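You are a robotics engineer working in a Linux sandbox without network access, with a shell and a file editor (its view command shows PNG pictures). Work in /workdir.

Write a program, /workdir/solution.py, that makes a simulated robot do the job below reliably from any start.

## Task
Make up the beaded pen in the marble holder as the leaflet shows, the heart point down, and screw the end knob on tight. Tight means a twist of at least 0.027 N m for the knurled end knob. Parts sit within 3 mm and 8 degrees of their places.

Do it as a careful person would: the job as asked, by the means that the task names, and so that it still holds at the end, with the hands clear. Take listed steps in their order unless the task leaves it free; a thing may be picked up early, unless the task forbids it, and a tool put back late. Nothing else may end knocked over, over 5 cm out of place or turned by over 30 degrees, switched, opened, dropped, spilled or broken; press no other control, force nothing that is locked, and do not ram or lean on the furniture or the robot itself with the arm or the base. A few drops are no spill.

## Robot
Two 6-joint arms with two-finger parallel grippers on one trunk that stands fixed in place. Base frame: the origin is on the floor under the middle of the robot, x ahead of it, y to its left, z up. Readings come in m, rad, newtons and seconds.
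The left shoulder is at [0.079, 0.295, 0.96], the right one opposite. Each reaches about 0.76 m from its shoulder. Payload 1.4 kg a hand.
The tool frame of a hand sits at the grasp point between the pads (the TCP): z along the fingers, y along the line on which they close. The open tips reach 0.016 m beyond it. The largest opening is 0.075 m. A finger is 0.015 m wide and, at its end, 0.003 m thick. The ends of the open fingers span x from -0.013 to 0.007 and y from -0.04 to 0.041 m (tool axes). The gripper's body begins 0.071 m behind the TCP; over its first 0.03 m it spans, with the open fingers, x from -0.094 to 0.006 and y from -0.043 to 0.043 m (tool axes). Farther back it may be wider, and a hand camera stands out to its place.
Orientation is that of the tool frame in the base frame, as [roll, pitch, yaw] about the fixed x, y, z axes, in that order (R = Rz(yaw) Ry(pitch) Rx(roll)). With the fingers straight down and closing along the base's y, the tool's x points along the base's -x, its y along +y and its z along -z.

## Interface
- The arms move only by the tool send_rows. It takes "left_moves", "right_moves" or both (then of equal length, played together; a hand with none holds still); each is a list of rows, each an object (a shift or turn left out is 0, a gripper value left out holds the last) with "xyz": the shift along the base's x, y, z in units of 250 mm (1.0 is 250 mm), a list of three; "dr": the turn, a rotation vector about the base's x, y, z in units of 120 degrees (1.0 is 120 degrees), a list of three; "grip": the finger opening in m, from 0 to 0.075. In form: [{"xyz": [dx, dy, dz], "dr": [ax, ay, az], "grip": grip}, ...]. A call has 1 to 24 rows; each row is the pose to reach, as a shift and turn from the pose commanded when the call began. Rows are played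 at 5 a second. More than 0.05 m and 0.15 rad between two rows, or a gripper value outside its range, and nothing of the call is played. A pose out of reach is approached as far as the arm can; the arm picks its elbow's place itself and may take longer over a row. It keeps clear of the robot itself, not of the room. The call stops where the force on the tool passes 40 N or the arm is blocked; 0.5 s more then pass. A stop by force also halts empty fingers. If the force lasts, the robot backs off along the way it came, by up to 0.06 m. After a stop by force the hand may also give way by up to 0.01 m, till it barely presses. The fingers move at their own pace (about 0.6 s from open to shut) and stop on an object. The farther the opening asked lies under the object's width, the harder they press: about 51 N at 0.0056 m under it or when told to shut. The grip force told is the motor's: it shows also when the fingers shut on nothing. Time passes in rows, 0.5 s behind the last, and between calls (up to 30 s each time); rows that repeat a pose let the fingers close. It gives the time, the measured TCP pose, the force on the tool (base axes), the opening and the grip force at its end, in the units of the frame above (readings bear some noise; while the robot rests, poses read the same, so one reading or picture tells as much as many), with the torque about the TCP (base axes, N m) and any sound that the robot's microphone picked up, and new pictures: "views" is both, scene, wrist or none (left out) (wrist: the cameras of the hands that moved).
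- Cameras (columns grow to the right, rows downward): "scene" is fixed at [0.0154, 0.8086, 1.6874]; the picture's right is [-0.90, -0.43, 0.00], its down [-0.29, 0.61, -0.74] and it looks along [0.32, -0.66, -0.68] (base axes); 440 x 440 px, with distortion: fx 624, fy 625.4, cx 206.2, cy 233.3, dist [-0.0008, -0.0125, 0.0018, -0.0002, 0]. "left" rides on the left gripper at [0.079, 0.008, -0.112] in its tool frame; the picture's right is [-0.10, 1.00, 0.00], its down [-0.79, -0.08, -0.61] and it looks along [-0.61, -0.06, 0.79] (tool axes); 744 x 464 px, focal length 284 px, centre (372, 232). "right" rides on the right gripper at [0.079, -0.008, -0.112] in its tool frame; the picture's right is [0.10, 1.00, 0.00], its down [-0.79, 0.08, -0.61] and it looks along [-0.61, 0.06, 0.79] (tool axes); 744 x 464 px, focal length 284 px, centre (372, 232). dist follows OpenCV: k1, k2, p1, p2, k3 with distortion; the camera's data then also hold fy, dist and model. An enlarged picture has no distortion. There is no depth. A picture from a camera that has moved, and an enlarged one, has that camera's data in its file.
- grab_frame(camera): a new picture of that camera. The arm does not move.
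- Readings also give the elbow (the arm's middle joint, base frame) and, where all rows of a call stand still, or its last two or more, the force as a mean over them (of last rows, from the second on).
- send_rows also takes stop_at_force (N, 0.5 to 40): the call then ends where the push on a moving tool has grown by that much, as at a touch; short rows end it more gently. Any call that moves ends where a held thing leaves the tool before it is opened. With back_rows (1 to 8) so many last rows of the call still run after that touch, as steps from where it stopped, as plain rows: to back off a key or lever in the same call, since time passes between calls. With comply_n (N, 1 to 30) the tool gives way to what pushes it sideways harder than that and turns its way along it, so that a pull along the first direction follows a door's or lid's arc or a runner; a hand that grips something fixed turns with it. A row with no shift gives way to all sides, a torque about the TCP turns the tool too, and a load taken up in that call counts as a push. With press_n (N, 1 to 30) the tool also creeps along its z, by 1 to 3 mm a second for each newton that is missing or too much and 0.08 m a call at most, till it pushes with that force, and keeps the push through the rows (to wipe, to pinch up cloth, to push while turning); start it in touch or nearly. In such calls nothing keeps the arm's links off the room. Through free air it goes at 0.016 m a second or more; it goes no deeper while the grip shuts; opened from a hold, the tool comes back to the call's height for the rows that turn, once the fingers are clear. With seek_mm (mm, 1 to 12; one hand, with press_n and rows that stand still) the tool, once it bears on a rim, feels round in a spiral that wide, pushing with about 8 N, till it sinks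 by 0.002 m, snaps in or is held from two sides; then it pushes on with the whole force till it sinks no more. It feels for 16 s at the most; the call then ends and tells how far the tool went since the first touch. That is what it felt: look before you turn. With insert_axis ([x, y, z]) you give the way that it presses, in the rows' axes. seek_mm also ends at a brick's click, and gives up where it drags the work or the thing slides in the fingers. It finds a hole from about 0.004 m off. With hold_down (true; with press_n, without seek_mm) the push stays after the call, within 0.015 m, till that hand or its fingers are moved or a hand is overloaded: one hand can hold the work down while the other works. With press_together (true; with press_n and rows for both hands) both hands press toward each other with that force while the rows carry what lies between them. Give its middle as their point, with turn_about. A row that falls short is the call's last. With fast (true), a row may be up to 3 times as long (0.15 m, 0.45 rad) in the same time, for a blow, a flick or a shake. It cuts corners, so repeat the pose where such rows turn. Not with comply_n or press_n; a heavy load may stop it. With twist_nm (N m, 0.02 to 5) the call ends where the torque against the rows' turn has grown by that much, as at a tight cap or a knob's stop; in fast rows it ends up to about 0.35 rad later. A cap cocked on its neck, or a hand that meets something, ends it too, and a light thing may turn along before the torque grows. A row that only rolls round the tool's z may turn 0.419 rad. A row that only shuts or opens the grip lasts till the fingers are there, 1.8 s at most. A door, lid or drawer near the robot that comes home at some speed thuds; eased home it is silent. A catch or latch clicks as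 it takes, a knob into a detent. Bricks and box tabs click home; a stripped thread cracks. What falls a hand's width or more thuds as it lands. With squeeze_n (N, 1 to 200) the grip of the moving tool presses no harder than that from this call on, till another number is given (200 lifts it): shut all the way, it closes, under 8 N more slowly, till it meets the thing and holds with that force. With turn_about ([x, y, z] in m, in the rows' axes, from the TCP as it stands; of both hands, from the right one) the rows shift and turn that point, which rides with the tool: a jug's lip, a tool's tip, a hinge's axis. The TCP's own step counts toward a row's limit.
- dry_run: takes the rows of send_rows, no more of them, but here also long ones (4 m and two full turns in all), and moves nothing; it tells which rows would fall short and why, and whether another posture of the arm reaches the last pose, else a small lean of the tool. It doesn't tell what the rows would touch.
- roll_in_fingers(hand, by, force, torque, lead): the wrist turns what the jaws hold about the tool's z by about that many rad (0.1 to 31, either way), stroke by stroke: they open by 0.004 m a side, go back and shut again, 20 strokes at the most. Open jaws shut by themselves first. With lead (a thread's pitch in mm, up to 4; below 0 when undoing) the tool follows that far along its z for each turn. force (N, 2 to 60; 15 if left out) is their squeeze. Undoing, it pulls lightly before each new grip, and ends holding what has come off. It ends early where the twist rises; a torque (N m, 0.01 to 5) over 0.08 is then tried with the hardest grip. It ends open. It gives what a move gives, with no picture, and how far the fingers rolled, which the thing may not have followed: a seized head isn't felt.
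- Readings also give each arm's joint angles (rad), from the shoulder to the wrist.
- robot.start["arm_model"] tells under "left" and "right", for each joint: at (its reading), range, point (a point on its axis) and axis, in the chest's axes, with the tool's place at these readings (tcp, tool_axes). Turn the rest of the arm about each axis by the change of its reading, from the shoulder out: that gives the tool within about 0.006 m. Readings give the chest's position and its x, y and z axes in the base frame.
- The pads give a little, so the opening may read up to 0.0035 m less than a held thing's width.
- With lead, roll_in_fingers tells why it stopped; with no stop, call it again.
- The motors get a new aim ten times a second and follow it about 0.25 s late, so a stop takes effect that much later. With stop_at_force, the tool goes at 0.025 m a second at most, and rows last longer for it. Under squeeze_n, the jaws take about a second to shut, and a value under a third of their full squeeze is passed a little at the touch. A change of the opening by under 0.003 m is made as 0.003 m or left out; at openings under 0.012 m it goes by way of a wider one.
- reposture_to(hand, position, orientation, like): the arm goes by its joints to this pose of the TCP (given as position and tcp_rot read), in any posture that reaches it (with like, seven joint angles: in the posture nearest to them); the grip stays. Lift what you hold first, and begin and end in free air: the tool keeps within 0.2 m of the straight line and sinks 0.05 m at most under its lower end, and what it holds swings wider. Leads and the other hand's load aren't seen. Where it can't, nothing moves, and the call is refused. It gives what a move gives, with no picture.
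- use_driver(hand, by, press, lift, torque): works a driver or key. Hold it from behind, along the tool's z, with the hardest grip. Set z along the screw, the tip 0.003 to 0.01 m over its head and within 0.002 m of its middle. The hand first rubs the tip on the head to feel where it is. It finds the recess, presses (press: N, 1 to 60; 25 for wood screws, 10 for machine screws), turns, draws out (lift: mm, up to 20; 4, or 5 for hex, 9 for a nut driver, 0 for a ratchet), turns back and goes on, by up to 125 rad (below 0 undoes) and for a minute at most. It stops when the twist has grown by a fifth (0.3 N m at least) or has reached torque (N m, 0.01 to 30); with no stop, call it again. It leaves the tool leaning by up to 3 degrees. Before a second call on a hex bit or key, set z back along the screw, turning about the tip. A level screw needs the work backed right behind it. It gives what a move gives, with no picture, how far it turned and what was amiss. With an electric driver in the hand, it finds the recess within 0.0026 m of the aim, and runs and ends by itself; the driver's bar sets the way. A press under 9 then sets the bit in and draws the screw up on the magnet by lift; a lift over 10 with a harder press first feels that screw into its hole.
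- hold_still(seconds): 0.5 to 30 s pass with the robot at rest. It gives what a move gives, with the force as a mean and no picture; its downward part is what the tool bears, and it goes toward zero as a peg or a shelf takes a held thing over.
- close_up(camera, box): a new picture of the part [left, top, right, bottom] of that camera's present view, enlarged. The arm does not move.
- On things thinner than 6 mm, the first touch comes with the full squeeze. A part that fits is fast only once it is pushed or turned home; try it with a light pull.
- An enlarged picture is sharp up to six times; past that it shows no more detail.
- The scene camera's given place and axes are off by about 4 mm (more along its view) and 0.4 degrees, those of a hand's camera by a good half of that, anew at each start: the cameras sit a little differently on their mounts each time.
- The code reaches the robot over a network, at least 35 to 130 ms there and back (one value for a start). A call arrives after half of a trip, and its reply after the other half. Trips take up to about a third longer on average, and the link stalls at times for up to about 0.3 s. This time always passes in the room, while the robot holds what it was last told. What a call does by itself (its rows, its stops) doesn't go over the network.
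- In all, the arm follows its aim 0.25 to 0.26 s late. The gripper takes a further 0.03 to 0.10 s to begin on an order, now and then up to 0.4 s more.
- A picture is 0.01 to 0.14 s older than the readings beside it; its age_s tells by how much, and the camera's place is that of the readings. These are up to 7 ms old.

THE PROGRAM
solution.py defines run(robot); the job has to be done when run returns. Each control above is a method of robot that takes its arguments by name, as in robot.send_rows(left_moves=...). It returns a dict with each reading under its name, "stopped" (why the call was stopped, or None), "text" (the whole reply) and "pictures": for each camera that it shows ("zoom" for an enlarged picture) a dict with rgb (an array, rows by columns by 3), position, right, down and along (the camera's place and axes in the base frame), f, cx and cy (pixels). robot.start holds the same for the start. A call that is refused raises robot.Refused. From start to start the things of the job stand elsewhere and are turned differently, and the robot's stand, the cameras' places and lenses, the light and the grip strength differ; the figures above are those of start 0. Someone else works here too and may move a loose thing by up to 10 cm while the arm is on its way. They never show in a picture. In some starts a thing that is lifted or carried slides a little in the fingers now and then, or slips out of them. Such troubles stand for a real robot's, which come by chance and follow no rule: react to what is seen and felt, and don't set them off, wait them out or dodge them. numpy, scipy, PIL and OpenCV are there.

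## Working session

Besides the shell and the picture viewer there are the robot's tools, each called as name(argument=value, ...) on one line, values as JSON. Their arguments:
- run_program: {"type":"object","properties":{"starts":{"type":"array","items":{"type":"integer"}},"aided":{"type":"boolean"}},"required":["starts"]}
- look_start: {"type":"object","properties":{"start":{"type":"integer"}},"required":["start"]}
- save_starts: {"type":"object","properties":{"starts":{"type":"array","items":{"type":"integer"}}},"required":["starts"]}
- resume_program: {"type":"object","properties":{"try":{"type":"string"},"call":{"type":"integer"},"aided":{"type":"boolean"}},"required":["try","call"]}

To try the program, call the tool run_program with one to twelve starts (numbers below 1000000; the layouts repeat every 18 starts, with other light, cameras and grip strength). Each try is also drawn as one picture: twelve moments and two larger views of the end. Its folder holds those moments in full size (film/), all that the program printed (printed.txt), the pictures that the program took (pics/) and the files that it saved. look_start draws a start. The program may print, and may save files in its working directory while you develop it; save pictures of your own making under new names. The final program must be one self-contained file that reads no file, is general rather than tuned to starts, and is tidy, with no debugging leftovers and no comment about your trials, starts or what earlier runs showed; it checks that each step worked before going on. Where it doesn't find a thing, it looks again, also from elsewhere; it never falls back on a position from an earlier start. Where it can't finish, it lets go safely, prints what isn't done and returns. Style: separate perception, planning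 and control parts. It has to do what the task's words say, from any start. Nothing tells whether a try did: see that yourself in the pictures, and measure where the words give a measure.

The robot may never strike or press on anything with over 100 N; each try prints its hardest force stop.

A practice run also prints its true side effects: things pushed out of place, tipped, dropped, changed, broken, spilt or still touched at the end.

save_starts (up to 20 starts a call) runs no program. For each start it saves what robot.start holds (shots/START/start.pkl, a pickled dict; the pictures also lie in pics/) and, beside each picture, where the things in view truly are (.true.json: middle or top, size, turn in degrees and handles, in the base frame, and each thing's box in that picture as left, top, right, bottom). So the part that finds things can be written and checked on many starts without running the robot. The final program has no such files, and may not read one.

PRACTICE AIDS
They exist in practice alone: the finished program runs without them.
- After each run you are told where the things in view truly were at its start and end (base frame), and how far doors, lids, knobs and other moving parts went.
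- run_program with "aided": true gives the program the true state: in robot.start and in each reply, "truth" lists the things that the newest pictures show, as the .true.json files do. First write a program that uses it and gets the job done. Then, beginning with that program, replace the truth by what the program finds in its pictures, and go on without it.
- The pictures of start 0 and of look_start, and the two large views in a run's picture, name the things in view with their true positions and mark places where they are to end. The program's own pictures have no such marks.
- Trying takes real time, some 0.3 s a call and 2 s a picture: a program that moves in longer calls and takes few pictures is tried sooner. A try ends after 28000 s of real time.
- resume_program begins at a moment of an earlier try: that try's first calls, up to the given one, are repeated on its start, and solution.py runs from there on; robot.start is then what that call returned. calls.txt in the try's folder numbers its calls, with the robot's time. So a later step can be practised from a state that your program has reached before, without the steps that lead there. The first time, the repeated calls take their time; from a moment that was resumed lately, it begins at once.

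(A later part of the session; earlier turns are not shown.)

```bash
cd /workdir; ls; wc -l src/*.py; cat build.sh; cat solution.py | head -20; cat src/00_head.py src/40_plan.py
```

```text
a.png
b.png
build.sh
c.png
cache
d.png
dev
pics
runs
scenes0.png
scenes1.png
shots
solution.py
src
src_032
src_old
start0
tab.py
    24 src/00_head.py
   148 src/10_geometry.py
   131 src/15_shapes.py
   157 src/17_obstacles.py
   201 src/20_calib.py
   207 src/30_fit.py
   297 src/32_survey.py
   183 src/35_locate.py
   210 src/40_plan.py
   256 src/45_grasp.py
   211 src/50_control.py
   120 src/55_crew.py
    74 src/57_screw.py
   358 src/60_job.py
  2577 total
#!/bin/bash
cd /workdir
python3 - "$@" <<'P'
import glob,sys
parts=[open(f).read().strip('\n') for f in sorted(glob.glob('src/*.py'))]
open('dev/lib.py','w').write('\n\n\n'.join(parts)+'\n')
P
import sys
sys.path.insert(0,'/workdir/dev')
import devrun
def run(robot):
    devrun.go(robot,setbacks=6)
"""Make up the beaded pen in the marble holder.

The hand cameras first calibrate both arms and map the table. Then one hand fetches each part while the
other hand's camera watches from the side, so that the part can be lined up with the socket or the rod.
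"""

import contextlib
import copy
import functools
import itertools
from dataclasses import dataclass, field, replace

import cv2
import numpy as np
from scipy import ndimage
from scipy.linalg import block_diag
from scipy.sparse.csgraph import dijkstra
from scipy.spatial import ConvexHull
from scipy.spatial.distance import cdist
from scipy.spatial.transform import Rotation


class Setback(Exception):
    """A step did not work out; a fresh look at the table may mend it."""
# =============================================================================
# Planning: free space, routes and places to look from
# =============================================================================

FULL_OPENING = 0.075
TRAVEL_GAP, ARM_GAP = 0.025, 0.035      # kept from all things when travelling, and on top of that from the other arm
SPHERE_MARGIN = 0.004                   # by which the spheres that stand for a hand reach past it, away from the tips
SURROUNDINGS = [Block(box_points(0.28, 1.4, 0, 0)[:4], 0.0, 0.90),          # the robot's own stand
                Wall(np.array([0, 0.62, 0]), np.array([0, -1.0, 0])), Wall(np.array([0, -0.62, 0]), np.array([0, 1.0, 0]))]

# Poses of the left hand from which the table is mapped: x, y, z, and yaw, tilt and lean in degrees.
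SURVEY_POSES = ((0.28, 0.36, 1.02, 10, 5, 0), (0.39, 0.34, 0.95, -45, 25, 0), (0.38, 0.24, 1.02, 35, 25, -15),
                (0.28, 0.18, 0.94, -10, 22, 20), (0.39, 0.12, 0.93, 30, 20, 0), (0.37, 0.06, 1.02, -60, 5, -10),
                (0.30, 0.00, 0.96, 0, 5, 0), (0.38, -0.05, 0.98, -30, 30, 15))


def ground(height):
    return Block(np.zeros(2), 10.0, height)


def sight_gap(target, offsets, screens):
    """How far the lines of sight to the target, from cameras at those offsets, pass from the screens."""
    line = target + np.multiply.outer(np.linspace(0.1, 0.9, 33), offsets)
    return np.min([thing.gap(line).min(0) for thing in screens], 0)


@functools.cache
def hand_spheres(millimetres):
    """Rows of x, y, z and radius that fill the fingers and their rail, finely at the tips."""
    spheres = []
    for piece, (spacing, radius) in zip(hand_pieces(millimetres / 1000),
                                        2 * [(0.004, 0.0), (0.011, 0.003), (0.025, 0.006)] + [(0.032, 0.008)]):
        corners = piece.reshape(2, 2, 2, 3)
        blends = [np.linspace([1, 0], [0, 1], 1 + int(np.ceil(norm(np.diff(corners, axis=k)).max() / spacing)))
                  for k in range(3)]
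        centres = np.einsum("ai,bj,ck,ijkx->abcx", *blends, corners).reshape(-1, 3)
        spheres.append(np.column_stack([centres, np.full(len(centres), radius)]))
    return np.vstack(spheres)


@dataclass(eq=False)
class OtherArm:
    """The other arm as an obstacle."""

    centres: np.ndarray
    radii: np.ndarray

    def gap(self, points, radii=0.0):
        reach = self.radii[:, None] + np.max(radii) + ARM_GAP + FAR
        near = np.all((points > (self.centres - reach).min(0)) & (points < (self.centres + reach).max(0)), -1)
        gaps = np.full(points.shape[:-1], np.inf)
        gaps[near] = (cdist(points[near], self.centres) - self.radii).min(1) - ARM_GAP
        return np.minimum(gaps - radii, FAR)


class Planner:
    """Finds postures and routes for one arm. A hand is described by its opening and its load, if any."""

    def __init__(self, model):
        self.model = model
        self.base = model.chain.points[0]
        self.mirror = np.sign(self.base[1])
        self.shunned = []       # postures in which something went wrong
        self.parked = model.joints_for(np.array([0.24, 0.40 * self.mirror, 1.0]), tool_rotation(0, 0))[0]

    def parked_obstacle(self):
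        return self.as_obstacle(self.parked)

    def survey_postures(self, lowest, stray):
        """stray, from -1 to 1, shifts and turns all the poses a little."""
        for x, y, z, *angles in SURVEY_POSES:
            yaw, tilt, lean = np.radians(angles) * [self.mirror, 1, self.mirror]
            R = tool_rotation(yaw + 0.15 * stray, tilt) @ rot([lean, 0, 0])
            joints, reached = self.model.joints_for(np.array([x, (y + 0.03 * stray) * self.mirror, max(z, lowest)]), R)
            if reached:
                yield joints

    def postures(self, p, R, seed=None):
        """Joints for tool poses, and a cost that grows as they get awkward and is infinite where they fail."""
        q, reached = self.model.joints_for(p, R, seed)
        limits = self.model.chain.limits
        room = np.minimum(q - limits[:, 0], limits[:, 1] - q).min(-1)
        strain = np.max([0 * room, (0.28 - room) / 0.22, (0.95 - q[..., 2]) / 0.5, (q[..., 2] - 2.3) / 0.55,
                         (np.abs(q[..., 4] - np.pi / 2) - 0.8) / 0.55], 0)
        doubt = sum(np.maximum(1 - norm(q - posture) / 0.5, 0) for posture in self.shunned)
        return q, np.where(reached & (strain < 1), strain ** 2 + doubt, np.inf)

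    def spheres(self, joints, opening, load=None, coarse=False):
        """Centres and radii of spheres that cover the arm and its load."""
        p, R, points, _ = self.model.forward(np.asarray(joints))
        hand = ([(-0.044, 0, -0.07, 0.07), (-0.012, 0, -0.015, 0.025 + opening / 2)] if coarse
                else hand_spheres(round(1000 * opening)))
        camera = self.model.mount_place + [0.008, 0, -0.008]
        local = [hand, [(-0.044, 0, z, 0.035) for z in (-0.105, -0.135, -0.165, -0.195)],
                 [(*camera, 0.022)], [(x, 0, camera[2], 0.012) for x in (0.005, 0.025, 0.045, 0.062)]]
        if load:
            reach, radius = (ROD_TOP - 0.003, 0.006) if load.kind is BARREL else (0, norm(load.kind.points).max())
            local.append([(*(load.offset + z * load.turn[:, 2]), radius) for z in np.arange(-reach, reach + 1e-3, 0.019)])
        local = np.vstack(local)
        links = [(1, 2, share, 0.05) for share in ((0, 0.25, 0.5, 0.75) if coarse else (0.75,))]
        links += [(2, 3, share, 0.05) for share in (0, 0.2, 0.4, 0.6, 0.8)] + [(3, 4, share, 0.042) for share in (0, 1)]
        centres = np.stack([(1 - share) * points[..., a, :] + share * points[..., b, :] for a, b, share, _ in links], -2)
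        return (np.concatenate([p[..., None, :] + local[:, :3] @ np.swapaxes(R, -1, -2), centres], -2),
                np.r_[local[:, 3], [link[3] for link in links]])

    def as_obstacle(self, joints, opening=FULL_OPENING, load=None):
        """This arm in one or more postures, for the other arm to keep clear of."""
        centres, radii = self.spheres(joints, opening, load, coarse=True)
        return OtherArm(centres.reshape(-1, 3), np.broadcast_to(radii, centres.shape[:-1]).ravel())

    def gap(self, joints, obstacles, opening, load=None, trim=0.0):
        """For each posture, how far the arm stays from the obstacles, with its spheres made smaller by trim."""
        centres, radii = self.spheres(joints, opening, load)
        return np.min([thing.gap(centres, np.maximum(radii - trim, 0)).min(-1) for thing in obstacles], 0).clip(None, FAR)

    def stations(self):
        """A stock of easy postures over the table, with their camera's place and axes."""
        x, y, z, yaw, tilt = np.random.default_rng(0).uniform([0.18, -0.45, 0.82, -1.3, -0.1],
                                                              [0.62, 0.50, 1.08, 1.3, 1.2], (12000, 5)).T
        p = np.column_stack([x, y, z])
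        R = tool_rotation(heading(p - self.base) + yaw, tilt)
        q, cost = self.postures(p, R)
        return (q[cost < 0.4], *self.model.camera(p[cost < 0.4], R[cost < 0.4]))

    def route(self, start, goal, obstacles, opening, load=None):
        """Postures between which the joints can run straight from start to goal, or None."""
        ends = np.array([start, goal])
        end_places, end_turns = self.model.pose(ends)
        end_gaps = self.gap(ends, obstacles, opening, load)

        def clear(joints):
            from_ends = norm(self.model.pose(joints)[0][:, None] - end_places)
            needed = (end_gaps - 0.003 + 0.2 * from_ends).min(1).clip(None, TRAVEL_GAP)
            return self.gap(joints, obstacles, opening, load) >= needed

        def passable(a, b):
            return clear(np.linspace(a, b, 3 + int(np.abs(b - a).max() / 0.03))).all()

        if passable(start, goal):
            return [goal]
        vias = [self.parked]
        for q, p, R in zip(ends, end_places, end_turns):
            up, back = combinations_of([0.04, 0.09, 0.16], [0.0, 0.05, 0.12])
            lifted, cost = self.postures(p + up[:, None] * UP + back[:, None] * level(heading(self.base - p)),
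                                         np.broadcast_to(R, (len(up), 3, 3)), q)
            vias += list(lifted[np.isfinite(cost)])
        stock = self.stations[0]
        vias = np.vstack([vias, stock[np.argsort(cdist(stock, ends).sum(1))[:800:16]]])
        nodes = np.vstack([ends, vias[clear(vias)]])
        places = self.model.pose(nodes)[0]
        lengths, checked = cdist(places, places) + 0.1 * cdist(nodes, nodes) + 0.08, {}
        while len(checked) < 250:
            total, before = dijkstra(lengths, indices=1, return_predecessors=True)
            if np.isinf(total[0]):
                break
            way = [0]
            while way[-1] != 1:
                way.append(before[way[-1]])
            for a, b in zip(way, way[1:]):
                if (a, b) not in checked:
                    checked[a, b] = passable(nodes[a], nodes[b])
                if not checked[a, b]:
                    lengths[a, b] = lengths[b, a] = np.inf
                    break
            else:
                return list(nodes[way[1:]])
        return None

    def outlooks(self, target, screens):
        """Stations whose camera sees the target past the fingers and the screens, and its offset from the target."""
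        joints, places, axes = self.stations
        right, down, depth = np.einsum("ni,nij->jn", target - places, axes)
        framed = (depth > 0.13) & (np.abs(right) < 0.8 * depth) & (np.abs(down + 0.45 * depth) < 0.17 * depth)
        joints, offsets = joints[framed], places[framed] - target
        free = sight_gap(target, offsets, screens) > 0.005
        return joints[free], offsets[free]

    def viewpoints(self, target, now, earlier, obstacles, screens, opening, load=None):
        """Postures for a close look at the target, best first, well off the earlier cameras' lines of sight."""
        joints, offsets = self.outlooks(target, screens)
        steepness = angle_between(offsets, UP) - np.radians(52 if earlier else 38)
        cost = 6 * np.abs(norm(offsets) - 0.2) + np.abs(steepness) + 0.12 * norm(joints - now)
        for place in earlier:
            cost += 3 * np.maximum(np.radians(50) - angle_between(offsets, place - target), 0)
        order = np.argsort(cost)[:40]
        return [joints[k] for k in order if self.gap(joints[k], obstacles, opening, load) > TRAVEL_GAP]

    def watchpoints(self, target, part, worker_view, now, obstacles, screens):
        """Postures from which a part in the other hand and the target below it show best, each from another side.

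        The line of sight has to cross that of the other hand's camera, and yet to pass between its fingers.
        """
        joints, offsets = self.outlooks(target, screens)
        across = np.abs(np.sin(heading(offsets) - heading(worker_view.place - target)))
        steep = np.maximum(np.radians(55) - angle_between(offsets, UP), 0)
        merit = across / np.maximum(norm(offsets), 0.25) * np.exp(-steep - 0.05 * norm(joints - now))
        sectors = np.round(heading(offsets) / np.radians(8))
        order = np.concatenate([[]] + [np.flatnonzero(sectors == sector)[np.argsort(-merit[sectors == sector])[:12]]
                                       for sector in set(sectors[across > 0.5])]).astype(int)
        order = order[self.gap(joints[order], obstacles, FULL_OPENING) > TRAVEL_GAP] if len(order) else order
        below, best = target + turned_solid([(4, 0), (4, -30)], 6), {}
        for k in order:
            if len(best.setdefault(sectors[k], [])) < 4:
                view = View(self.model, joints[k], FULL_OPENING, None, worker_view.hands[0])
                merit[k] *= bulk_in_sight(view, part) * np.mean(~hidden(view, below, hand_solids(view))) ** 2
                best[sectors[k]].append(k)
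        chosen = [max(ks, key=lambda k: merit[k]) for ks in best.values()]
        return [joints[k] for k in sorted(chosen, key=lambda k: -merit[k]) if merit[k] > 0]
```

```bash
cd /workdir; cat src/45_grasp.py
```

```text
# =============================================================================
# Planning: grasps, and where a held part goes
# =============================================================================

STANDOFF = 0.04         # the last stretch before a grasp or a release is straight down
HOVER = 0.010           # between a part and the pen or the holder while it is lined up
INSERTION = 0.026       # of the barrel into the socket before it is let go
FIRST_TURN = np.radians(30)     # of the knob before it is let go
FLIP = rot([np.pi, 0, 0])


@dataclass(eq=False)
class Grasp:
    planner: Planner
    load: Load
    flip: np.ndarray        # from the part's frame as it was found to its frame as it is held
    opening: float
    cost: float

    def tool_pose(self, part):
        return self.load.tool_pose(part.p, part.R @ self.flip)

    def load_at(self, part, p, opening):
        """What the hand holds after shutting to that opening at that place."""
        planned_p, R = self.tool_pose(part)
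        load = replace(self.load, offset=self.load.offset + (planned_p - p) @ R * [1, 0, 1])
        if not -0.0045 < opening - load.width < 0.002:
            raise Setback(f"the fingers have not got the {part.kind.name} properly")
        if part.kind is BARREL and (opening < 0.0103) != (load.width < 0.0103):     # flats for corners, or the reverse
            load.turn, load.width = load.turn @ spin(np.pi / 6), 0.0215 - load.width
        return load


def pad_point(R, height, opening):
    """Where to take a point at that height over a surface, as deep between the pads as the tips allow; or None."""
    lean = np.clip(-R[2, 0] / np.sin(np.radians(25)), -1, 1)
    for depth in PAD_DEPTHS:
        pad = np.array([0.001 + 0.33 * lean * (depth - 0.007), 0, depth])
        if height + ((fingertips(opening) - pad) @ R[2]).min() > 0.0002:
            return pad
    return None


def holds_for_pen(part):
    """Ways to hold a part with the jaws across its bore, as (flip, tool rotation, point, width, drawback)."""
    kind = part.kind
    grips, tilts, flips = combinations_of(kind.grips, kind.tilts, [np.eye(3), FLIP][:1 + kind.reversible])
    R = part.R @ flips @ tool_rotation(np.radians(grips[:, 0]), np.radians(tilts))
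    drawbacks = grips[:, 3] + 0.6 * R[:, 2, 1] ** 2 + ((tilts - (68 if kind is BARREL else 25)) / 50) ** 2
    return zip(flips, R, part.p + grips[:, 2:3] * part.axis, grips[:, 1], drawbacks)


def loose_holds(part):
    """Ways to hold a part that are good enough to move it elsewhere on the table."""
    kind, upright = part.kind, part.axis[2] > 0.9
    yaws = np.arange(0, 360, 15 if kind.is_ball or upright and kind is not HEART else 90)
    leans = (0, -10, 10) if kind.is_ball else (0,)
    middle = part.at(kind.grips[0][2] if upright or kind is BARREL else 0.0)
    for yaw, tilt, lean in np.radians(combinations_of(yaws, (-15, 0, 10, 15, 20, 30, 40, 47), leans)).T:
        R = tool_rotation(heading(part.R[:, 1]) + yaw, tilt) @ rot([lean, 0, 0])
        width, endwise = np.ptp(part.points @ R[:, 1]), not kind.is_ball and abs(R[:, 1] @ part.axis) > 0.5
        if width > 0.04:
            continue
        for aside in (0,) if kind.is_ball or upright else (0, -0.003, 0.003):
            yield np.eye(3), R, middle + aside * np.cross(R[:, 1], UP), width, 0.3 * endwise + 100 * abs(aside) + 2 * abs(lean)


def candidate_grasps(planner, part, holds, floor):
    """Each hold whose fingertips stay above the floor, with roomy and with snug jaws, cheapest first."""
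    grasps = []
    for flip, R, point, width, drawback in holds:
        if R[2, 2] > -0.55 or abs(R[2, 1]) > 0.55:
            continue
        swerve = abs(wrap(np.arctan2(-R[0, 1], R[1, 1]) - heading(point - planner.base)))
        for spare, snugness in ((0.012, 0.0), (0.006, 0.25)):
            pad = pad_point(R, point[2] - floor, width + spare)
            if pad is not None and swerve < 2.3:
                load = Load(part.kind, pad + (part.p - point) @ R, R.T @ part.R @ flip, width, R)
                cost = drawback + snugness + 30 * (pad[2] - PAD_DEPTHS[0]) + 0.15 * swerve
                grasps.append(Grasp(planner, load, flip, round(width + spare, 3), cost))
    return sorted(grasps, key=lambda grasp: grasp.cost)


def find_grasps(planner, scene, part, holds, other_arm, onward_cost=lambda load: 0.0, worst=np.inf):
    """The cheapest holds that the arm can take without touching anything else, best first."""
    support = scene.support(part)
    if support and part.kind is BARREL:
        floor, sunk = part.foot - REST_BED, 0.0
    else:       # the map is taken to be out by as much as the part's foot is off its support
        floor, sunk = part.foot, (support.top if support else scene.table) - part.foot
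    around = scene.obstacles(without=(part, support)) + SURROUNDINGS + [other_arm]
    lifts = (sunk + np.array([0, 0.3, 1]) * STANDOFF)[:, None, None] * UP
    waiting, found = candidate_grasps(planner, part, holds, floor), []
    while waiting and waiting[0].cost < min([worst] + [grasp.cost for grasp in found]):
        batch, waiting = waiting[:48], waiting[48:]
        p, R = map(np.array, zip(*(grasp.tool_pose(part) for grasp in batch)))
        joints, strain = planner.postures(p + lifts, R)
        for opening in {grasp.opening for grasp in batch}:
            chosen = np.flatnonzero(np.isfinite(strain.max(0)) & [grasp.opening == opening for grasp in batch])
            if len(chosen):
                gaps = planner.gap(joints[:, chosen], around, opening).min(0)
                clear = (gaps > -SPHERE_MARGIN) & (planner.gap(joints[0, chosen], [ground(floor + sunk)], opening) > 0)
                tight = clear & (gaps < 0.001)
                if tight.any():
                    clear[tight] = planner.gap(joints[:, chosen[tight]], around, opening, trim=SPHERE_MARGIN).min(0) > 0.0005
                for k, gap in zip(chosen[clear], gaps[clear]):
                    cost = batch[k].cost + strain[:, k].max() + 1.5 * max(1 - gap / 0.009, 0) ** 2
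                    if cost < worst and np.isfinite(onward_cost(batch[k].load)):
                        found.append(replace(batch[k], cost=cost + onward_cost(batch[k].load)))
    return sorted(found, key=lambda grasp: grasp.cost)


def target_of(scene, kind, count):
    """Where a part goes on: the point that its lower end has to pass, and how far past that it is carried."""
    if kind is BARREL:
        return scene.holder, INSERTION
    return scene.pen.at(ROD_TOP), 0.002 if kind is KNOB else ROD_TOP - stack_top(count) - 0.003


def plan_delivery(planner, scene, load, count, other_arm):
    """The cost and the part's rotation of the best way to bring a load to the pen or the holder."""
    kind = load.kind
    target, travel = target_of(scene, kind, count)
    turns = spin(scene.socket_yaw + np.arange(6) * np.pi / 3 if kind is BARREL else np.radians(np.arange(0, 360, 10)))
    heights = kind.height / 2 + np.array([HOVER + 0.02, 0, -travel])
    p, R = load.tool_pose(target + heights[:, None, None] * UP, turns)
    joints, strain = planner.postures(p, R)
    costs = strain.max(0) + 0.3 * np.abs(wrap(heading(np.cross(R[:, :, 1], UP)) - heading(target - planner.base)))
    chosen = np.flatnonzero(np.isfinite(costs))
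    if len(chosen):
        around = scene.obstacles(without=(scene.pen,)) + SURROUNDINGS + [ground(scene.table), other_arm]
        gap = planner.gap(joints[:, chosen], around, load.width + 0.012).min(0)
        costs[chosen] += np.where(gap > 0.004, np.maximum(1 - gap / 0.02, 0) ** 2, np.inf)
    if kind is KNOB:
        costs = np.maximum(costs, np.roll(costs, round(np.degrees(FIRST_TURN) / 10)))
    return costs.min(), turns[costs.argmin()]


def free_spots(scene):
    """Places on the bare table, among the known things and well clear of each."""
    known = [np.atleast_2d(block.corners)[:, :2] for block in scene.blocks if block.top < scene.table + HOLDER_HEIGHT]
    known += [point[:2] for point in [scene.holder] + scene.soundings + [p.p for p in scene.parts if p.identified]]
    hull = cv2.convexHull(np.vstack(known).astype(np.float32))[:, 0]
    room = ndimage.distance_transform_edt(scene.bare)[::10, ::10] * CELL
    spots = GRID[::10, ::10][room > 0.025]
    spots = np.column_stack([spots, np.full(len(spots), scene.table + 0.002)])
    apart = np.min([thing.gap(spots) for thing in scene.obstacles()], 0)
    return spots[(apart > 0.03) & (Block(hull.astype(float), 0.015, 0.0).aside(spots) < 0)]


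def plan_put_downs(planner, scene, load, other_arm):
    """Ways to set a load down on the table as it lay, or a round bead in any steady way: (cost, tool pose, part)."""
    spots, turns = free_spots(scene), spin(np.radians(np.arange(0, 360, 30))) @ load.picked_with
    if load.kind.is_ball:
        turns = np.vstack([turns, tool_rotation(*combinations_of(np.radians(np.arange(-150, 181, 30)),
                                                                 np.radians([-25, -10, 10, 30, 45])))])
        slope = np.abs(turns[:, 2] @ load.turn[:, 2])
        turns = turns[(slope > np.cos(np.radians(14))) | (slope < np.cos(np.radians(60)))]
    if not len(spots) or not len(turns):
        return []
    spots, R = combinations_of(spots[np.argsort(norm(spots[:, :2] - [0.42, 0.05]))[:60:2]], turns)
    lowest = np.vstack([load.offset + load.kind.points @ load.turn.T, fingertips(load.width + 0.008)])
    p = spots - apply(R, load.offset)
    p[:, 2] = scene.table - (R[:, 2] @ lowest.T).min(1)
    joints, strain = planner.postures(np.array([p + 0.002 * UP, p + STANDOFF * UP]), R)
    chosen = np.flatnonzero(np.isfinite(strain.max(0)))
    if not len(chosen):
        return []
    gap = planner.gap(joints[:, chosen], scene.obstacles() + SURROUNDINGS + [other_arm], load.width + 0.012, load).min(0)
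    under = planner.gap(joints[0, chosen], [ground(scene.table)], load.width + 0.008)
    ways = []
    for k in chosen[(gap > 0.008) & (under > 0)]:
        part = load.part(p[k], R[k])
        if load.kind.is_ball:
            part.R = np.eye(3) if abs(part.axis[2]) > 0.9 else lying_along(part.axis * np.sign(part.axis[2] + 1e-9))
        cost = strain[:, k].max() + 3 * norm(spots[k, :2] - [0.42, 0.05]) + 0.5 * load.kind.is_ball * (part.axis[2] < 0.9)
        ways.append((cost, (p[k] + (scene.table_at(p[k]) - scene.table) * UP, R[k]), part))
    return sorted(ways, key=lambda way: way[0])


class FetchPlan:
    """Works out which arm takes a part and how, and whether the part must first be moved to a better place."""

    DETOUR = 1.2        # the cost of setting a part down and taking it again

    def __init__(self, planners, scene, count):
        self.scene, self.count, self.deliveries = scene, count, {}
        self.arms = [(one, other.parked_obstacle) for one, other in (planners, planners[::-1])]

    def delivery_cost(self, planner, other_arm, load):
        key = (planner, *np.round(load.turn[:, 2], 2), round(load.width, 4))
        if key not in self.deliveries:
            self.deliveries[key] = plan_delivery(planner, self.scene, load, self.count, other_arm)[0]
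        return self.deliveries[key]

    def direct(self, scene, part):
        """The cost and the grasp of the best way straight to the pen."""
        best = (np.inf, None)
        for planner, other_arm in sorted(self.arms, key=lambda arm: norm(arm[0].base - part.p)):
            onward = functools.partial(self.delivery_cost, planner, other_arm)
            for grasp in find_grasps(planner, scene, part, holds_for_pen(part), other_arm, onward, best[0])[:1]:
                best = min(best, (grasp.cost, grasp), key=lambda way: way[0])
        return best

    def detours(self, scene, part):
        """Some ways by way of a free spot, as (cost, grasp, tool pose at the spot). The part is taken in that scene."""
        emptied = replace(self.scene, parts=[other for other in self.scene.parts if other is not part])
        for planner, other_arm in self.arms:
            grasps = find_grasps(planner, scene, part, loose_holds(part), other_arm)
            for grasp in grasps[:12:3] if part.kind.is_ball else grasps[:1]:
                tried = set()
                for cost, pose, moved in plan_put_downs(planner, emptied, grasp.load, other_arm):
                    way = (*np.round(1.6 * moved.axis), *np.round(moved.p[:2] / 0.12))
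                    if way not in tried and len(tried) < (4 if part.kind.is_ball else 14):
                        tried.add(way)
                        yield self.DETOUR + 0.5 * (grasp.cost + cost) + self.direct(emptied, moved)[0], grasp, pose

    def best(self, part, may_detour):
        """The grasp, and the tool pose at which to set the part down if it cannot go straight to the pen."""
        cost, grasp = self.direct(self.scene, part)
        ways = [(cost, grasp, None)]
        if cost > self.DETOUR + 0.8 and (may_detour or grasp is None):
            ways += self.detours(self.scene, part)
        cost, grasp, pose = min(ways, key=lambda way: way[0])
        if np.isinf(cost):
            raise Setback(f"there is no way to take the {part.kind.name}")
        return grasp, pose


def plan_clearing(planners, scene, part):
    """The grasp and the put-down pose for a part that the standing pen would make hard to take; else None."""
    later = replace(scene, pen=standing_pen(scene.holder))
    plan = FetchPlan(planners, later, BEADS.index(part.kind) if part.kind in BEADS else len(BEADS))
    cost = plan.direct(later, part)[0]
    if cost < plan.DETOUR + 0.8:
        return None
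    return min([(cost, None)] + [(cost, way) for cost, *way in plan.detours(scene, part)], key=lambda way: way[0])[1]


def plan_strokes(planner, scene, other_arm):
    """The best clockwise sweep for turning the knob: its cost, the tool's rotations along it, and the pad point."""
    around = scene.obstacles(without=(scene.pen,)) + SURROUNDINGS + [ground(scene.table), other_arm]
    knob = scene.pen.at(KNOB_SEAT + KNOB.grips[0][2])
    yaws = heading(knob - planner.base) + np.radians(np.arange(110, -111, -10))
    best = (np.inf, None, None)
    for tilt in np.radians([10, 20, 30, 40, 50, 60]):
        R = tool_rotation(yaws, tilt)
        pad = pad_point(R[0], 0.0065, 0.014)
        joints, strain = planner.postures(knob - R @ pad, R)
        strain[planner.gap(joints, around, 0.03) < 0.015] = np.inf
        for steps in range(4, 11):
            for first in range(len(yaws) - steps):
                cost = strain[first:first + steps + 1].max() + 6 / steps + 0.5 * tilt + 0.01 * abs(first + steps / 2 - 11)
                if cost < best[0]:
                    best = (cost, R[first:first + steps + 1], pad)
    return best
```

```bash
cd /workdir; cat src/50_control.py src/55_crew.py src/57_screw.py
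```

```text
# =============================================================================
# Control
# =============================================================================

ROW_SHIFT, ROW_TURN, ROWS_PER_CALL = 0.25, np.radians(120), 24
LEAST_GRIP = 0.8                # N; with less, there is nothing between the fingers
SHOULDER, WRIST = 1, [3, 4]     # the joint that lifts the whole arm, and the two that bend the wrist


class JointLag:
    """Running estimate of how far each joint trails its aim: a droop, and friction against the motion."""

    def __init__(self):
        self.state = np.column_stack([np.zeros(6), np.array([3.0, 10.0, 8.0, 4.5, 5.5, 6.0]) * 1e-3])
        self.doubt = np.array([np.diag([0.005, 0.3 * friction]) ** 2 for friction in self.friction])

    @property
    def droop(self):
        return self.state[:, 0]

    @property
    def friction(self):
        return self.state[:, 1]

    def learn(self, directions, lags, travel):
        """One Kalman step from a move through free air."""
        self.doubt += np.diag([0.0007 + 0.012 * min(travel, 0.6), 0.0002 + 0.003 * min(travel, 0.6)]) ** 2
        for j in np.flatnonzero(directions):
            slope = np.array([1.0, directions[j]])
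            gain = self.doubt[j] @ slope / (slope @ self.doubt[j] @ slope + 0.001 ** 2)
            self.state[j] += gain * np.clip(lags[j] - slope @ self.state[j], -0.015, 0.015)
            self.doubt[j] -= np.outer(gain, slope @ self.doubt[j])
        self.state[:] = np.clip(self.state, [-0.04, 0.001], [0.04, 0.025])


class Arm:
    """Moves one arm to true poses, making up for the friction and the play in its joints."""

    PLAY = np.array([2.5, 0.5, 0.0, 0.5, 1.8, 0.7]) * 1e-3      # rad by which a link trails its motor

    def __init__(self, robot, side):
        self.robot, self.side = robot, side
        self.model = ArmModel(robot.start, side)
        self.planner = Planner(self.model)
        self.joints = self.model.chain.rest.copy()
        self.read(robot.start)
        self.aim = self.motors.copy()
        self.lag = JointLag()
        self.partner = self.load = None

    def read(self, reply):
        """Take in the readings; the tool's pose refines the coarsely given joint angles."""
        q = np.array(reply[self.side + "_joint angles"])[MOVING_JOINTS]
        p, R, jacobian = self.model.chain.jacobian(q)
        turned = Rotation.from_euler("xyz", reply[self.side + "_tcp_rot"]).as_matrix()
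        slopes = np.vstack([np.eye(6), 6 * jacobian[:3], jacobian[3:]])
        misses = np.r_[np.zeros(6), 6 * (reply[self.side + "_position"] - p), rotvec(turned @ R.T)]
        self.motors = q + np.linalg.lstsq(slopes, misses, rcond=None)[0]
        self.joints = np.clip(self.joints, self.motors - self.PLAY, self.motors + self.PLAY)
        self.opening, self.grip_force = reply[self.side + "_grip_width"], reply[self.side + "_gripper_force"]

    @property
    def pose(self):
        return self.model.pose(self.joints)

    def rows_for(self, aims):
        """Rows that lead the commanded pose through the joint aims."""
        from_p, from_R = self.model.chain.pose(self.aim)
        return [{"xyz": ((p - from_p) / ROW_SHIFT).tolist(), "dr": (rotvec(R @ from_R.T) / ROW_TURN).tolist()}
                for p, R in zip(*self.model.chain.pose(aims))]

    def subdivided(self, aims):
        """The aims, with more in between where a row would be too long."""
        path = np.vstack([self.aim, aims])
        p, R = self.model.chain.pose(path)
        counts = np.maximum(norm(np.diff(p, axis=0)) / 0.043, norm(rotvec(R[1:] @ np.swapaxes(R[:-1], 1, 2))) / 0.135)
        return np.vstack([np.linspace(a, b, 2 + int(count))[1:] for a, b, count in zip(path, path[1:], counts)])

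    def send(self, aims, grips=(), **options):
        """Play joint aims and finger openings, one a row. Tells whether the twist that was asked for ended the move."""
        aims = self.subdivided(aims)
        for first in range(0, len(aims), ROWS_PER_CALL):
            batch = aims[first:first + ROWS_PER_CALL]
            rows = self.rows_for(batch)
            for row, grip in zip(rows, grips[first:]):
                row["grip"] = float(grip)
            reply = self.robot.send_rows(**{self.side + "_moves": rows}, **options)
            self.read(reply)
            self.partner.read(reply)
            fell_short = "out of reach" in reply["text"]
            self.aim = self.motors + fell_short * self.lag.droop if reply["stopped"] or fell_short else batch[-1]
            if self.load and (self.opening < 0.5 * self.load.width or self.grip_force < LEAST_GRIP):
                kind, self.load = self.load.kind, None
                raise Setback(f"the {kind.name} has slipped out of the fingers")
            if "torque grew" in (reply["stopped"] or ""):
                return True
            if reply["stopped"] or fell_short:
                raise Setback(f"the {self.side} arm did not get through: {reply['stopped'] or 'out of reach'}")
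        return False

    def follow(self, path, free=True, **options):
        """Run through joint vectors, leading each joint by its friction, and come to rest gently and without strain.

        A move through free air also teaches how much the arm droops here.
        """
        lead, aims, at = np.zeros(6), [self.aim], self.joints
        for q in path:
            moving = np.abs(q - at) > 0.0008
            lead, at = np.where(moving, np.sign(q - at), lead), np.where(moving, q, at)
            aims.append(np.where(lead, q + self.lag.droop + lead * (self.lag.friction + self.PLAY), self.aim))
        last, before = aims[-1], self.motors
        creep = last - np.outer(0.6 ** np.arange(6), np.clip(last - aims[-2], -0.012, 0.012)) * 0.6
        twisted = self.send([*aims[1:-1], *creep, last, last - 0.7 * lead * self.lag.friction], **options)
        if free:
            self.lag.learn(lead, last - self.motors, np.abs(self.motors - before).max())
        return twisted

    def slopes(self, point, joints=None):
        """How each joint shifts a point that rides with the tool."""
        _, _, points, axes = self.model.forward(self.joints if joints is None else joints)
        return np.cross(axes, point - points)

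    def raised(self, joints, by):
        """The posture with the tool higher by that much, through the shoulder alone."""
        return joints + np.eye(6)[SHOULDER] * by / self.slopes(self.model.pose(joints)[0], joints)[SHOULDER, 2]

    def landing(self, point, target):
        """By how much a point of the tool would miss the target if the shoulder sank, and a wrist that would mend it."""
        slopes, joints = self.slopes(point), self.joints.copy()
        miss = norm(point + slopes[SHOULDER] * (target - point)[2] / slopes[SHOULDER, 2] - target)
        joints[WRIST] += np.linalg.solve(slopes[WRIST + [SHOULDER]].T, target - point)[:2]
        return miss, joints

    def dip(self, by):
        """Lower the tool slowly by the shoulder alone, so that the other joints' friction plays no part."""
        self.follow(np.linspace(self.joints, self.raised(self.joints, -by), 2 + int(abs(by) / 0.002))[1:], free=False)

    def swing_to(self, target):
        """Run the joints straight to a posture, easing in and out."""
        p, R = self.model.pose(np.linspace(self.joints, target, 12))
        length = norm(np.diff(p, axis=0)).max() * 11
        angle = norm(rotvec(R[1:] @ np.swapaxes(R[:-1], 1, 2))).max() * 11
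        count = int(np.ceil(max(length / 0.035, angle / 0.11, 1e-3)))
        shares = np.r_[0.4, np.ones(count - 1), 0.45, 0.15] if count > 2 else np.ones(count)
        self.follow(self.joints + (np.cumsum(shares) / shares.sum())[:, None] * (target - self.joints))

    def move(self, p, R, step=0.02, pivot=(0, 0, 0), **options):
        """Carry the tool to a pose, with the pivot (a point in its frame) going straight."""
        at, turned = self.pose
        start, end, swing = at + turned @ pivot, p + R @ pivot, rotvec(R @ turned.T)
        count = int(np.ceil(max(norm(end - start) / step, norm(swing) / 0.1, 1e-3)))
        shares = np.arange(1, count + 1)[:, None] / count
        turns = rot(shares * swing) @ turned
        path, reached = self.model.joints_for(start + shares * (end - start) - turns @ pivot, turns, self.joints)
        if not reached.all():
            raise Setback(f"the {self.side} arm cannot reach there")
        return self.follow(path, **options)

    def settle(self, p, R, tolerance=0.0007, tries=4):
        """Go to a pose through free air, and correct what it is missed by."""
        for _ in range(tries):
            at, turned = self.pose
            if norm(at - p) < tolerance and norm(rotvec(turned @ R.T)) < 0.015:
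                break
            self.move(p, R)

    def shift(self, by, **options):
        p, R = self.pose
        self.move(p + by, R, **options)

    def open(self, opening):
        """Set the fingers apart, which lets go of any load."""
        self.load = None
        if abs(opening - self.opening) > 0.002:
            self.send([self.aim] * 4, [min(opening, FULL_OPENING)])

    def shut(self, squeeze):
        """Close the fingers till they rest on something or on each other."""
        self.send([self.aim] * 7, [0.0], squeeze_n=squeeze)
        for _ in range(4):
            before = self.opening
            self.send([self.aim] * 2)
            if before - self.opening < 0.0004:
                break

    def pinch(self, opening):
        """Close the fingers to an opening in small steps, which is gentler on a soft part than shutting them."""
        for step in np.arange(opening, self.opening - 0.002, 0.0031)[::-1]:
            with contextlib.suppress(Setback):      # a part that bounces between the fingers is reported as lost
                self.send([self.aim] * 2, [step], squeeze_n=200)
        self.send([self.aim] * 3, [opening])

    def view(self, picture=None):
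        view = View(self.model, self.joints, self.opening, picture, (*self.partner.pose, self.partner.opening))
        view.loads = [arm.load.part(*arm.pose) for arm in (self, self.partner) if arm.load]
        return view

    def look(self):
        """A whole picture of the hand's camera."""
        return self.view(self.robot.grab_frame(camera=self.side)["pictures"][self.side])

    def zoom(self, points, margin=0.0):
        """An enlarged picture that takes in the given points, with a margin in metres around them."""
        whole = self.view()
        points = np.atleast_2d(points)
        pixels = whole.project(points)
        extent = np.ptp(pixels, axis=0) + 2 * margin * whole.f / max(whole.depth(points).min(), 0.05)
        size = whole.size * np.clip(np.max(extent / whole.size), 1 / 6, 1)
        corner = np.clip((pixels.min(0) + pixels.max(0) - size) / 2, 0, whole.size - size)
        box = np.round(np.r_[corner, corner + size]).astype(int).tolist()
        return self.view(self.robot.close_up(camera=self.side, box=box)["pictures"]["zoom"])
class Crew:
    """Both arms, as they move and look about among the things on the table."""

    ABOVE_ALL = 0.86        # a floor to keep to while the table is unknown
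    ABOVE_PEN = 0.985       # the lowest survey height once the pen may stand anywhere

    def __init__(self, robot):
        self.arms = left, right = Arm(robot, "left"), Arm(robot, "right")
        left.partner, right.partner = right, left
        self.scene = self.walls = None
        self.surveys = 0
        self.random = np.random.default_rng(0)

    @property
    def planners(self):
        return [arm.planner for arm in self.arms]

    def things(self):
        known = self.scene.obstacles() + [ground(self.scene.table)] if self.scene else [ground(self.ABOVE_ALL)]
        return known + SURROUNDINGS

    def obstacles(self, arm):
        other = arm.partner
        return self.things() + [other.planner.as_obstacle(other.joints, other.opening, other.load)]

    def try_travel(self, arm, goal):
        """Bring an arm to a posture, round all that is in the way. Tells whether there was a route."""
        route = arm.planner.route(arm.joints, goal, self.obstacles(arm), arm.opening, arm.load)
        for joints in route or ():
            arm.swing_to(joints)
        return route is not None

    def travel(self, arm, p, R):
        goal, reached = arm.model.joints_for(p, R)
        if not (reached and self.try_travel(arm, goal)):
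            raise Setback(f"the {arm.side} arm finds no way to its work")

    def park(self, arm):
        if np.abs(arm.joints - arm.planner.parked).max() > 0.05 and not self.try_travel(arm, arm.planner.parked):
            raise Setback(f"the {arm.side} arm finds no way back")

    def rise(self, arm):
        """Lift a hand straight up till it and its load are clear of everything, or as far as it reaches."""
        p, R = arm.pose
        heights = np.arange(0.0, 0.17, 0.01)
        joints, reached = arm.model.joints_for(p + heights[:, None] * UP, R, arm.joints)
        done = (arm.planner.gap(joints, self.things(), arm.opening, arm.load) > 0.01) | ~np.r_[reached[1:], False]
        if not done[0]:
            arm.shift(heights[done.argmax()] * UP, step=0.012, free=False)

    def withdraw(self):
        """Take both hands out of the work, the nearer to its parking place first."""
        for arm in self.arms:
            if not arm.load and arm.opening < 0.02:
                arm.open(arm.opening + 0.010)
            self.rise(arm)
        for arm in sorted(self.arms, key=lambda arm: norm(arm.joints - arm.planner.parked)):
            self.park(arm)

    def survey(self, with_pen):
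        """Map the table afresh; the first pictures also calibrate the arms. Later surveys look from other places."""
        views, self.surveys = [], self.surveys + 1
        for arm in self.arms:
            if not arm.load:
                arm.open(FULL_OPENING)
            stray, fingers = self.random.uniform(-1, 1) * (self.surveys > 1), []
            for joints in arm.planner.survey_postures(self.ABOVE_PEN if with_pen else 0.0, stray):
                if self.try_travel(arm, joints):
                    views.append(arm.look())
                    if self.walls is None and len(fingers) < 5:
                        fingers.append(arm.zoom(arm.pose[0] + fingertips(arm.opening) @ arm.pose[1].T, 0.012))
            if fingers:
                mend_mount(arm.model, fingers)
            self.park(arm)
        if self.walls is None:
            self.calibrate(views)
        earlier = self.scene
        self.scene = read_scene(views, self.walls, earlier and earlier.table, with_pen)
        self.scene.soundings = earlier.soundings if earlier else []

    def calibrate(self, views):
        matches = match_features(views)
        if len(matches) < 8 or calibrate([arm.model for arm in self.arms], views, matches) > 1.0:
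            raise Setback("the pictures do not fit together")
        self.walls = find_leaflets(triangulate_features(views, matches))
        for arm in self.arms:
            arm.planner = Planner(arm.model)

    def inspect(self, points, margin, subject=None):
        """Enlarged pictures of a place from two sides, by one arm."""
        target = np.mean(np.atleast_2d(points), 0)
        screens = self.scene.obstacles(without=self.scene.parts + [subject])
        for arm in sorted(self.arms, key=lambda arm: norm(arm.planner.base - target) + 0.2 * bool(arm.load)):
            self.park(arm.partner)
            views = []
            while len(views) < 2:
                options = arm.planner.viewpoints(target, arm.joints, [view.place for view in views],
                                                 self.obstacles(arm), screens, arm.opening, arm.load)
                if self.surveys > 1:
                    options = list(self.random.permutation(options[:10]))
                if not any(self.try_travel(arm, joints) for joints in options[:6]):
                    break
                views.append(arm.zoom(points, margin))
            else:
                return views
        raise Setback("no camera can get a close look")

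    def watch_posts(self, worker, target, lowest):
        """Set the idle hand's camera to watch from the side, at one place after another.

        lowest is the deepest pose that the worker will take.
        """
        watcher = worker.partner
        sweep = np.array([worker.joints, worker.model.joints_for(*lowest, worker.joints)[0]])
        busy = worker.planner.as_obstacle(sweep, worker.opening, worker.load)
        screens = self.scene.obstacles(without=self.scene.parts + [self.scene.pen])
        view = View(worker.model, sweep.mean(0), worker.opening)
        options = watcher.planner.watchpoints(target, worker.load.part(view.tcp, view.tool), view, watcher.joints,
                                              self.things() + [busy], screens)
        return (joints for joints in options[:5] if self.try_travel(watcher, joints))
class Screwing:
    """Turns the knob home in strokes, with the hand swinging round the pen."""

    SQUEEZE, FIRM_SQUEEZE = 16, 22      # N; harder pads would wring the barrel round in its socket
    TIGHT, FIRM = 0.03, 0.04            # N m
    SEATED = 0.0175                     # at most, between the middles of the knob and the last bead
    MOST_TURN = np.radians(3600)
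    OPENING = 0.03

    def __init__(self, crew):
        self.crew, self.scene = crew, crew.scene
        plans = [(*plan_strokes(arm.planner, self.scene, arm.partner.planner.parked_obstacle), arm) for arm in crew.arms]
        cost, turns, self.pad, self.arm = min(plans, key=lambda plan: plan[0])
        if np.isinf(cost):
            raise Setback("no hand can swing round the knob")
        self.first, self.last = turns[0], turns[-1]
        self.height = seat_of(KNOB, len(BEADS))

    def pose(self, R, lift=0.0):
        """The tool pose with the pads about the knob."""
        return self.scene.pen.at(self.height + KNOB.grips[0][2]) + lift * UP - R @ self.pad, R

    def look(self, lift=0.0):
        """Locate the pen from both ends of the swing. Tells whether the knob is down on the beads."""
        scene, views = self.scene, []
        for R in (self.last, self.first):
            self.arm.move(*self.pose(R, lift), pivot=self.pad)
            views.append(self.arm.zoom([scene.pen.at(-0.02), scene.pen.at(self.height)], 0.014))
        scene.pen, views = locate_pen(views, scene.pen, len(BEADS), Part(KNOB, scene.pen.at(self.height)), slack=0.0003)
        scene.holder = scene.pen.at(MOUTH_LEVEL)
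        knob = height_on_pen(views, scene.pen, KNOB, self.height)
        bead = height_on_pen(views, scene.pen, BEADS[-1], seat_of(BEADS[-1], len(BEADS) - 1))
        if knob is None or bead is None:
            raise Setback("the knob does not show over the beads")
        self.height = knob
        return knob - bead < self.SEATED

    def stroke(self, R, squeeze, **options):
        """Take the knob, swing to that rotation while setting the pen upright, and let go. Tells whether it resisted."""
        arm = self.arm
        arm.move(*self.pose(self.first), pivot=self.pad)
        arm.settle(*self.pose(self.first), tolerance=0.0012, tries=2)
        arm.shut(squeeze)
        if not 0.010 < arm.opening < 0.0155:
            raise Setback("the fingers have missed the knob")
        self.scene.pen = standing_pen(self.scene.holder)
        resisted = arm.move(*self.pose(R), pivot=self.pad, free=False, **options)
        arm.open(self.OPENING)
        return resisted

    def run(self):
        self.crew.park(self.arm.partner)
        self.arm.open(self.OPENING)
        self.crew.travel(self.arm, *self.pose(self.last, STANDOFF))
        self.look(0.03)
        self.turn_home()
        self.set_upright()

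    def turn_home(self):
        """Go on till the knob is seen to be down and has stood the twist twice running; then pull it up firmly."""
        stood = 0
        for count in range(1, int(self.MOST_TURN / norm(rotvec(self.last @ self.first.T)))):
            stood = stood + 1 if self.stroke(self.last, self.SQUEEZE, twist_nm=self.TIGHT) else 0
            if (stood >= 2 or count % 7 == 0) and self.look() and stood >= 2:
                self.stroke(self.last, self.FIRM_SQUEEZE, twist_nm=self.FIRM)
                return
        raise Setback("the knob does not come tight")

    def set_upright(self):
        for _ in range(4):
            self.look()
            if angle_between(self.scene.pen.axis, UP) < np.radians(0.9):
                return
            self.stroke(self.first, KNOB.squeeze)
```

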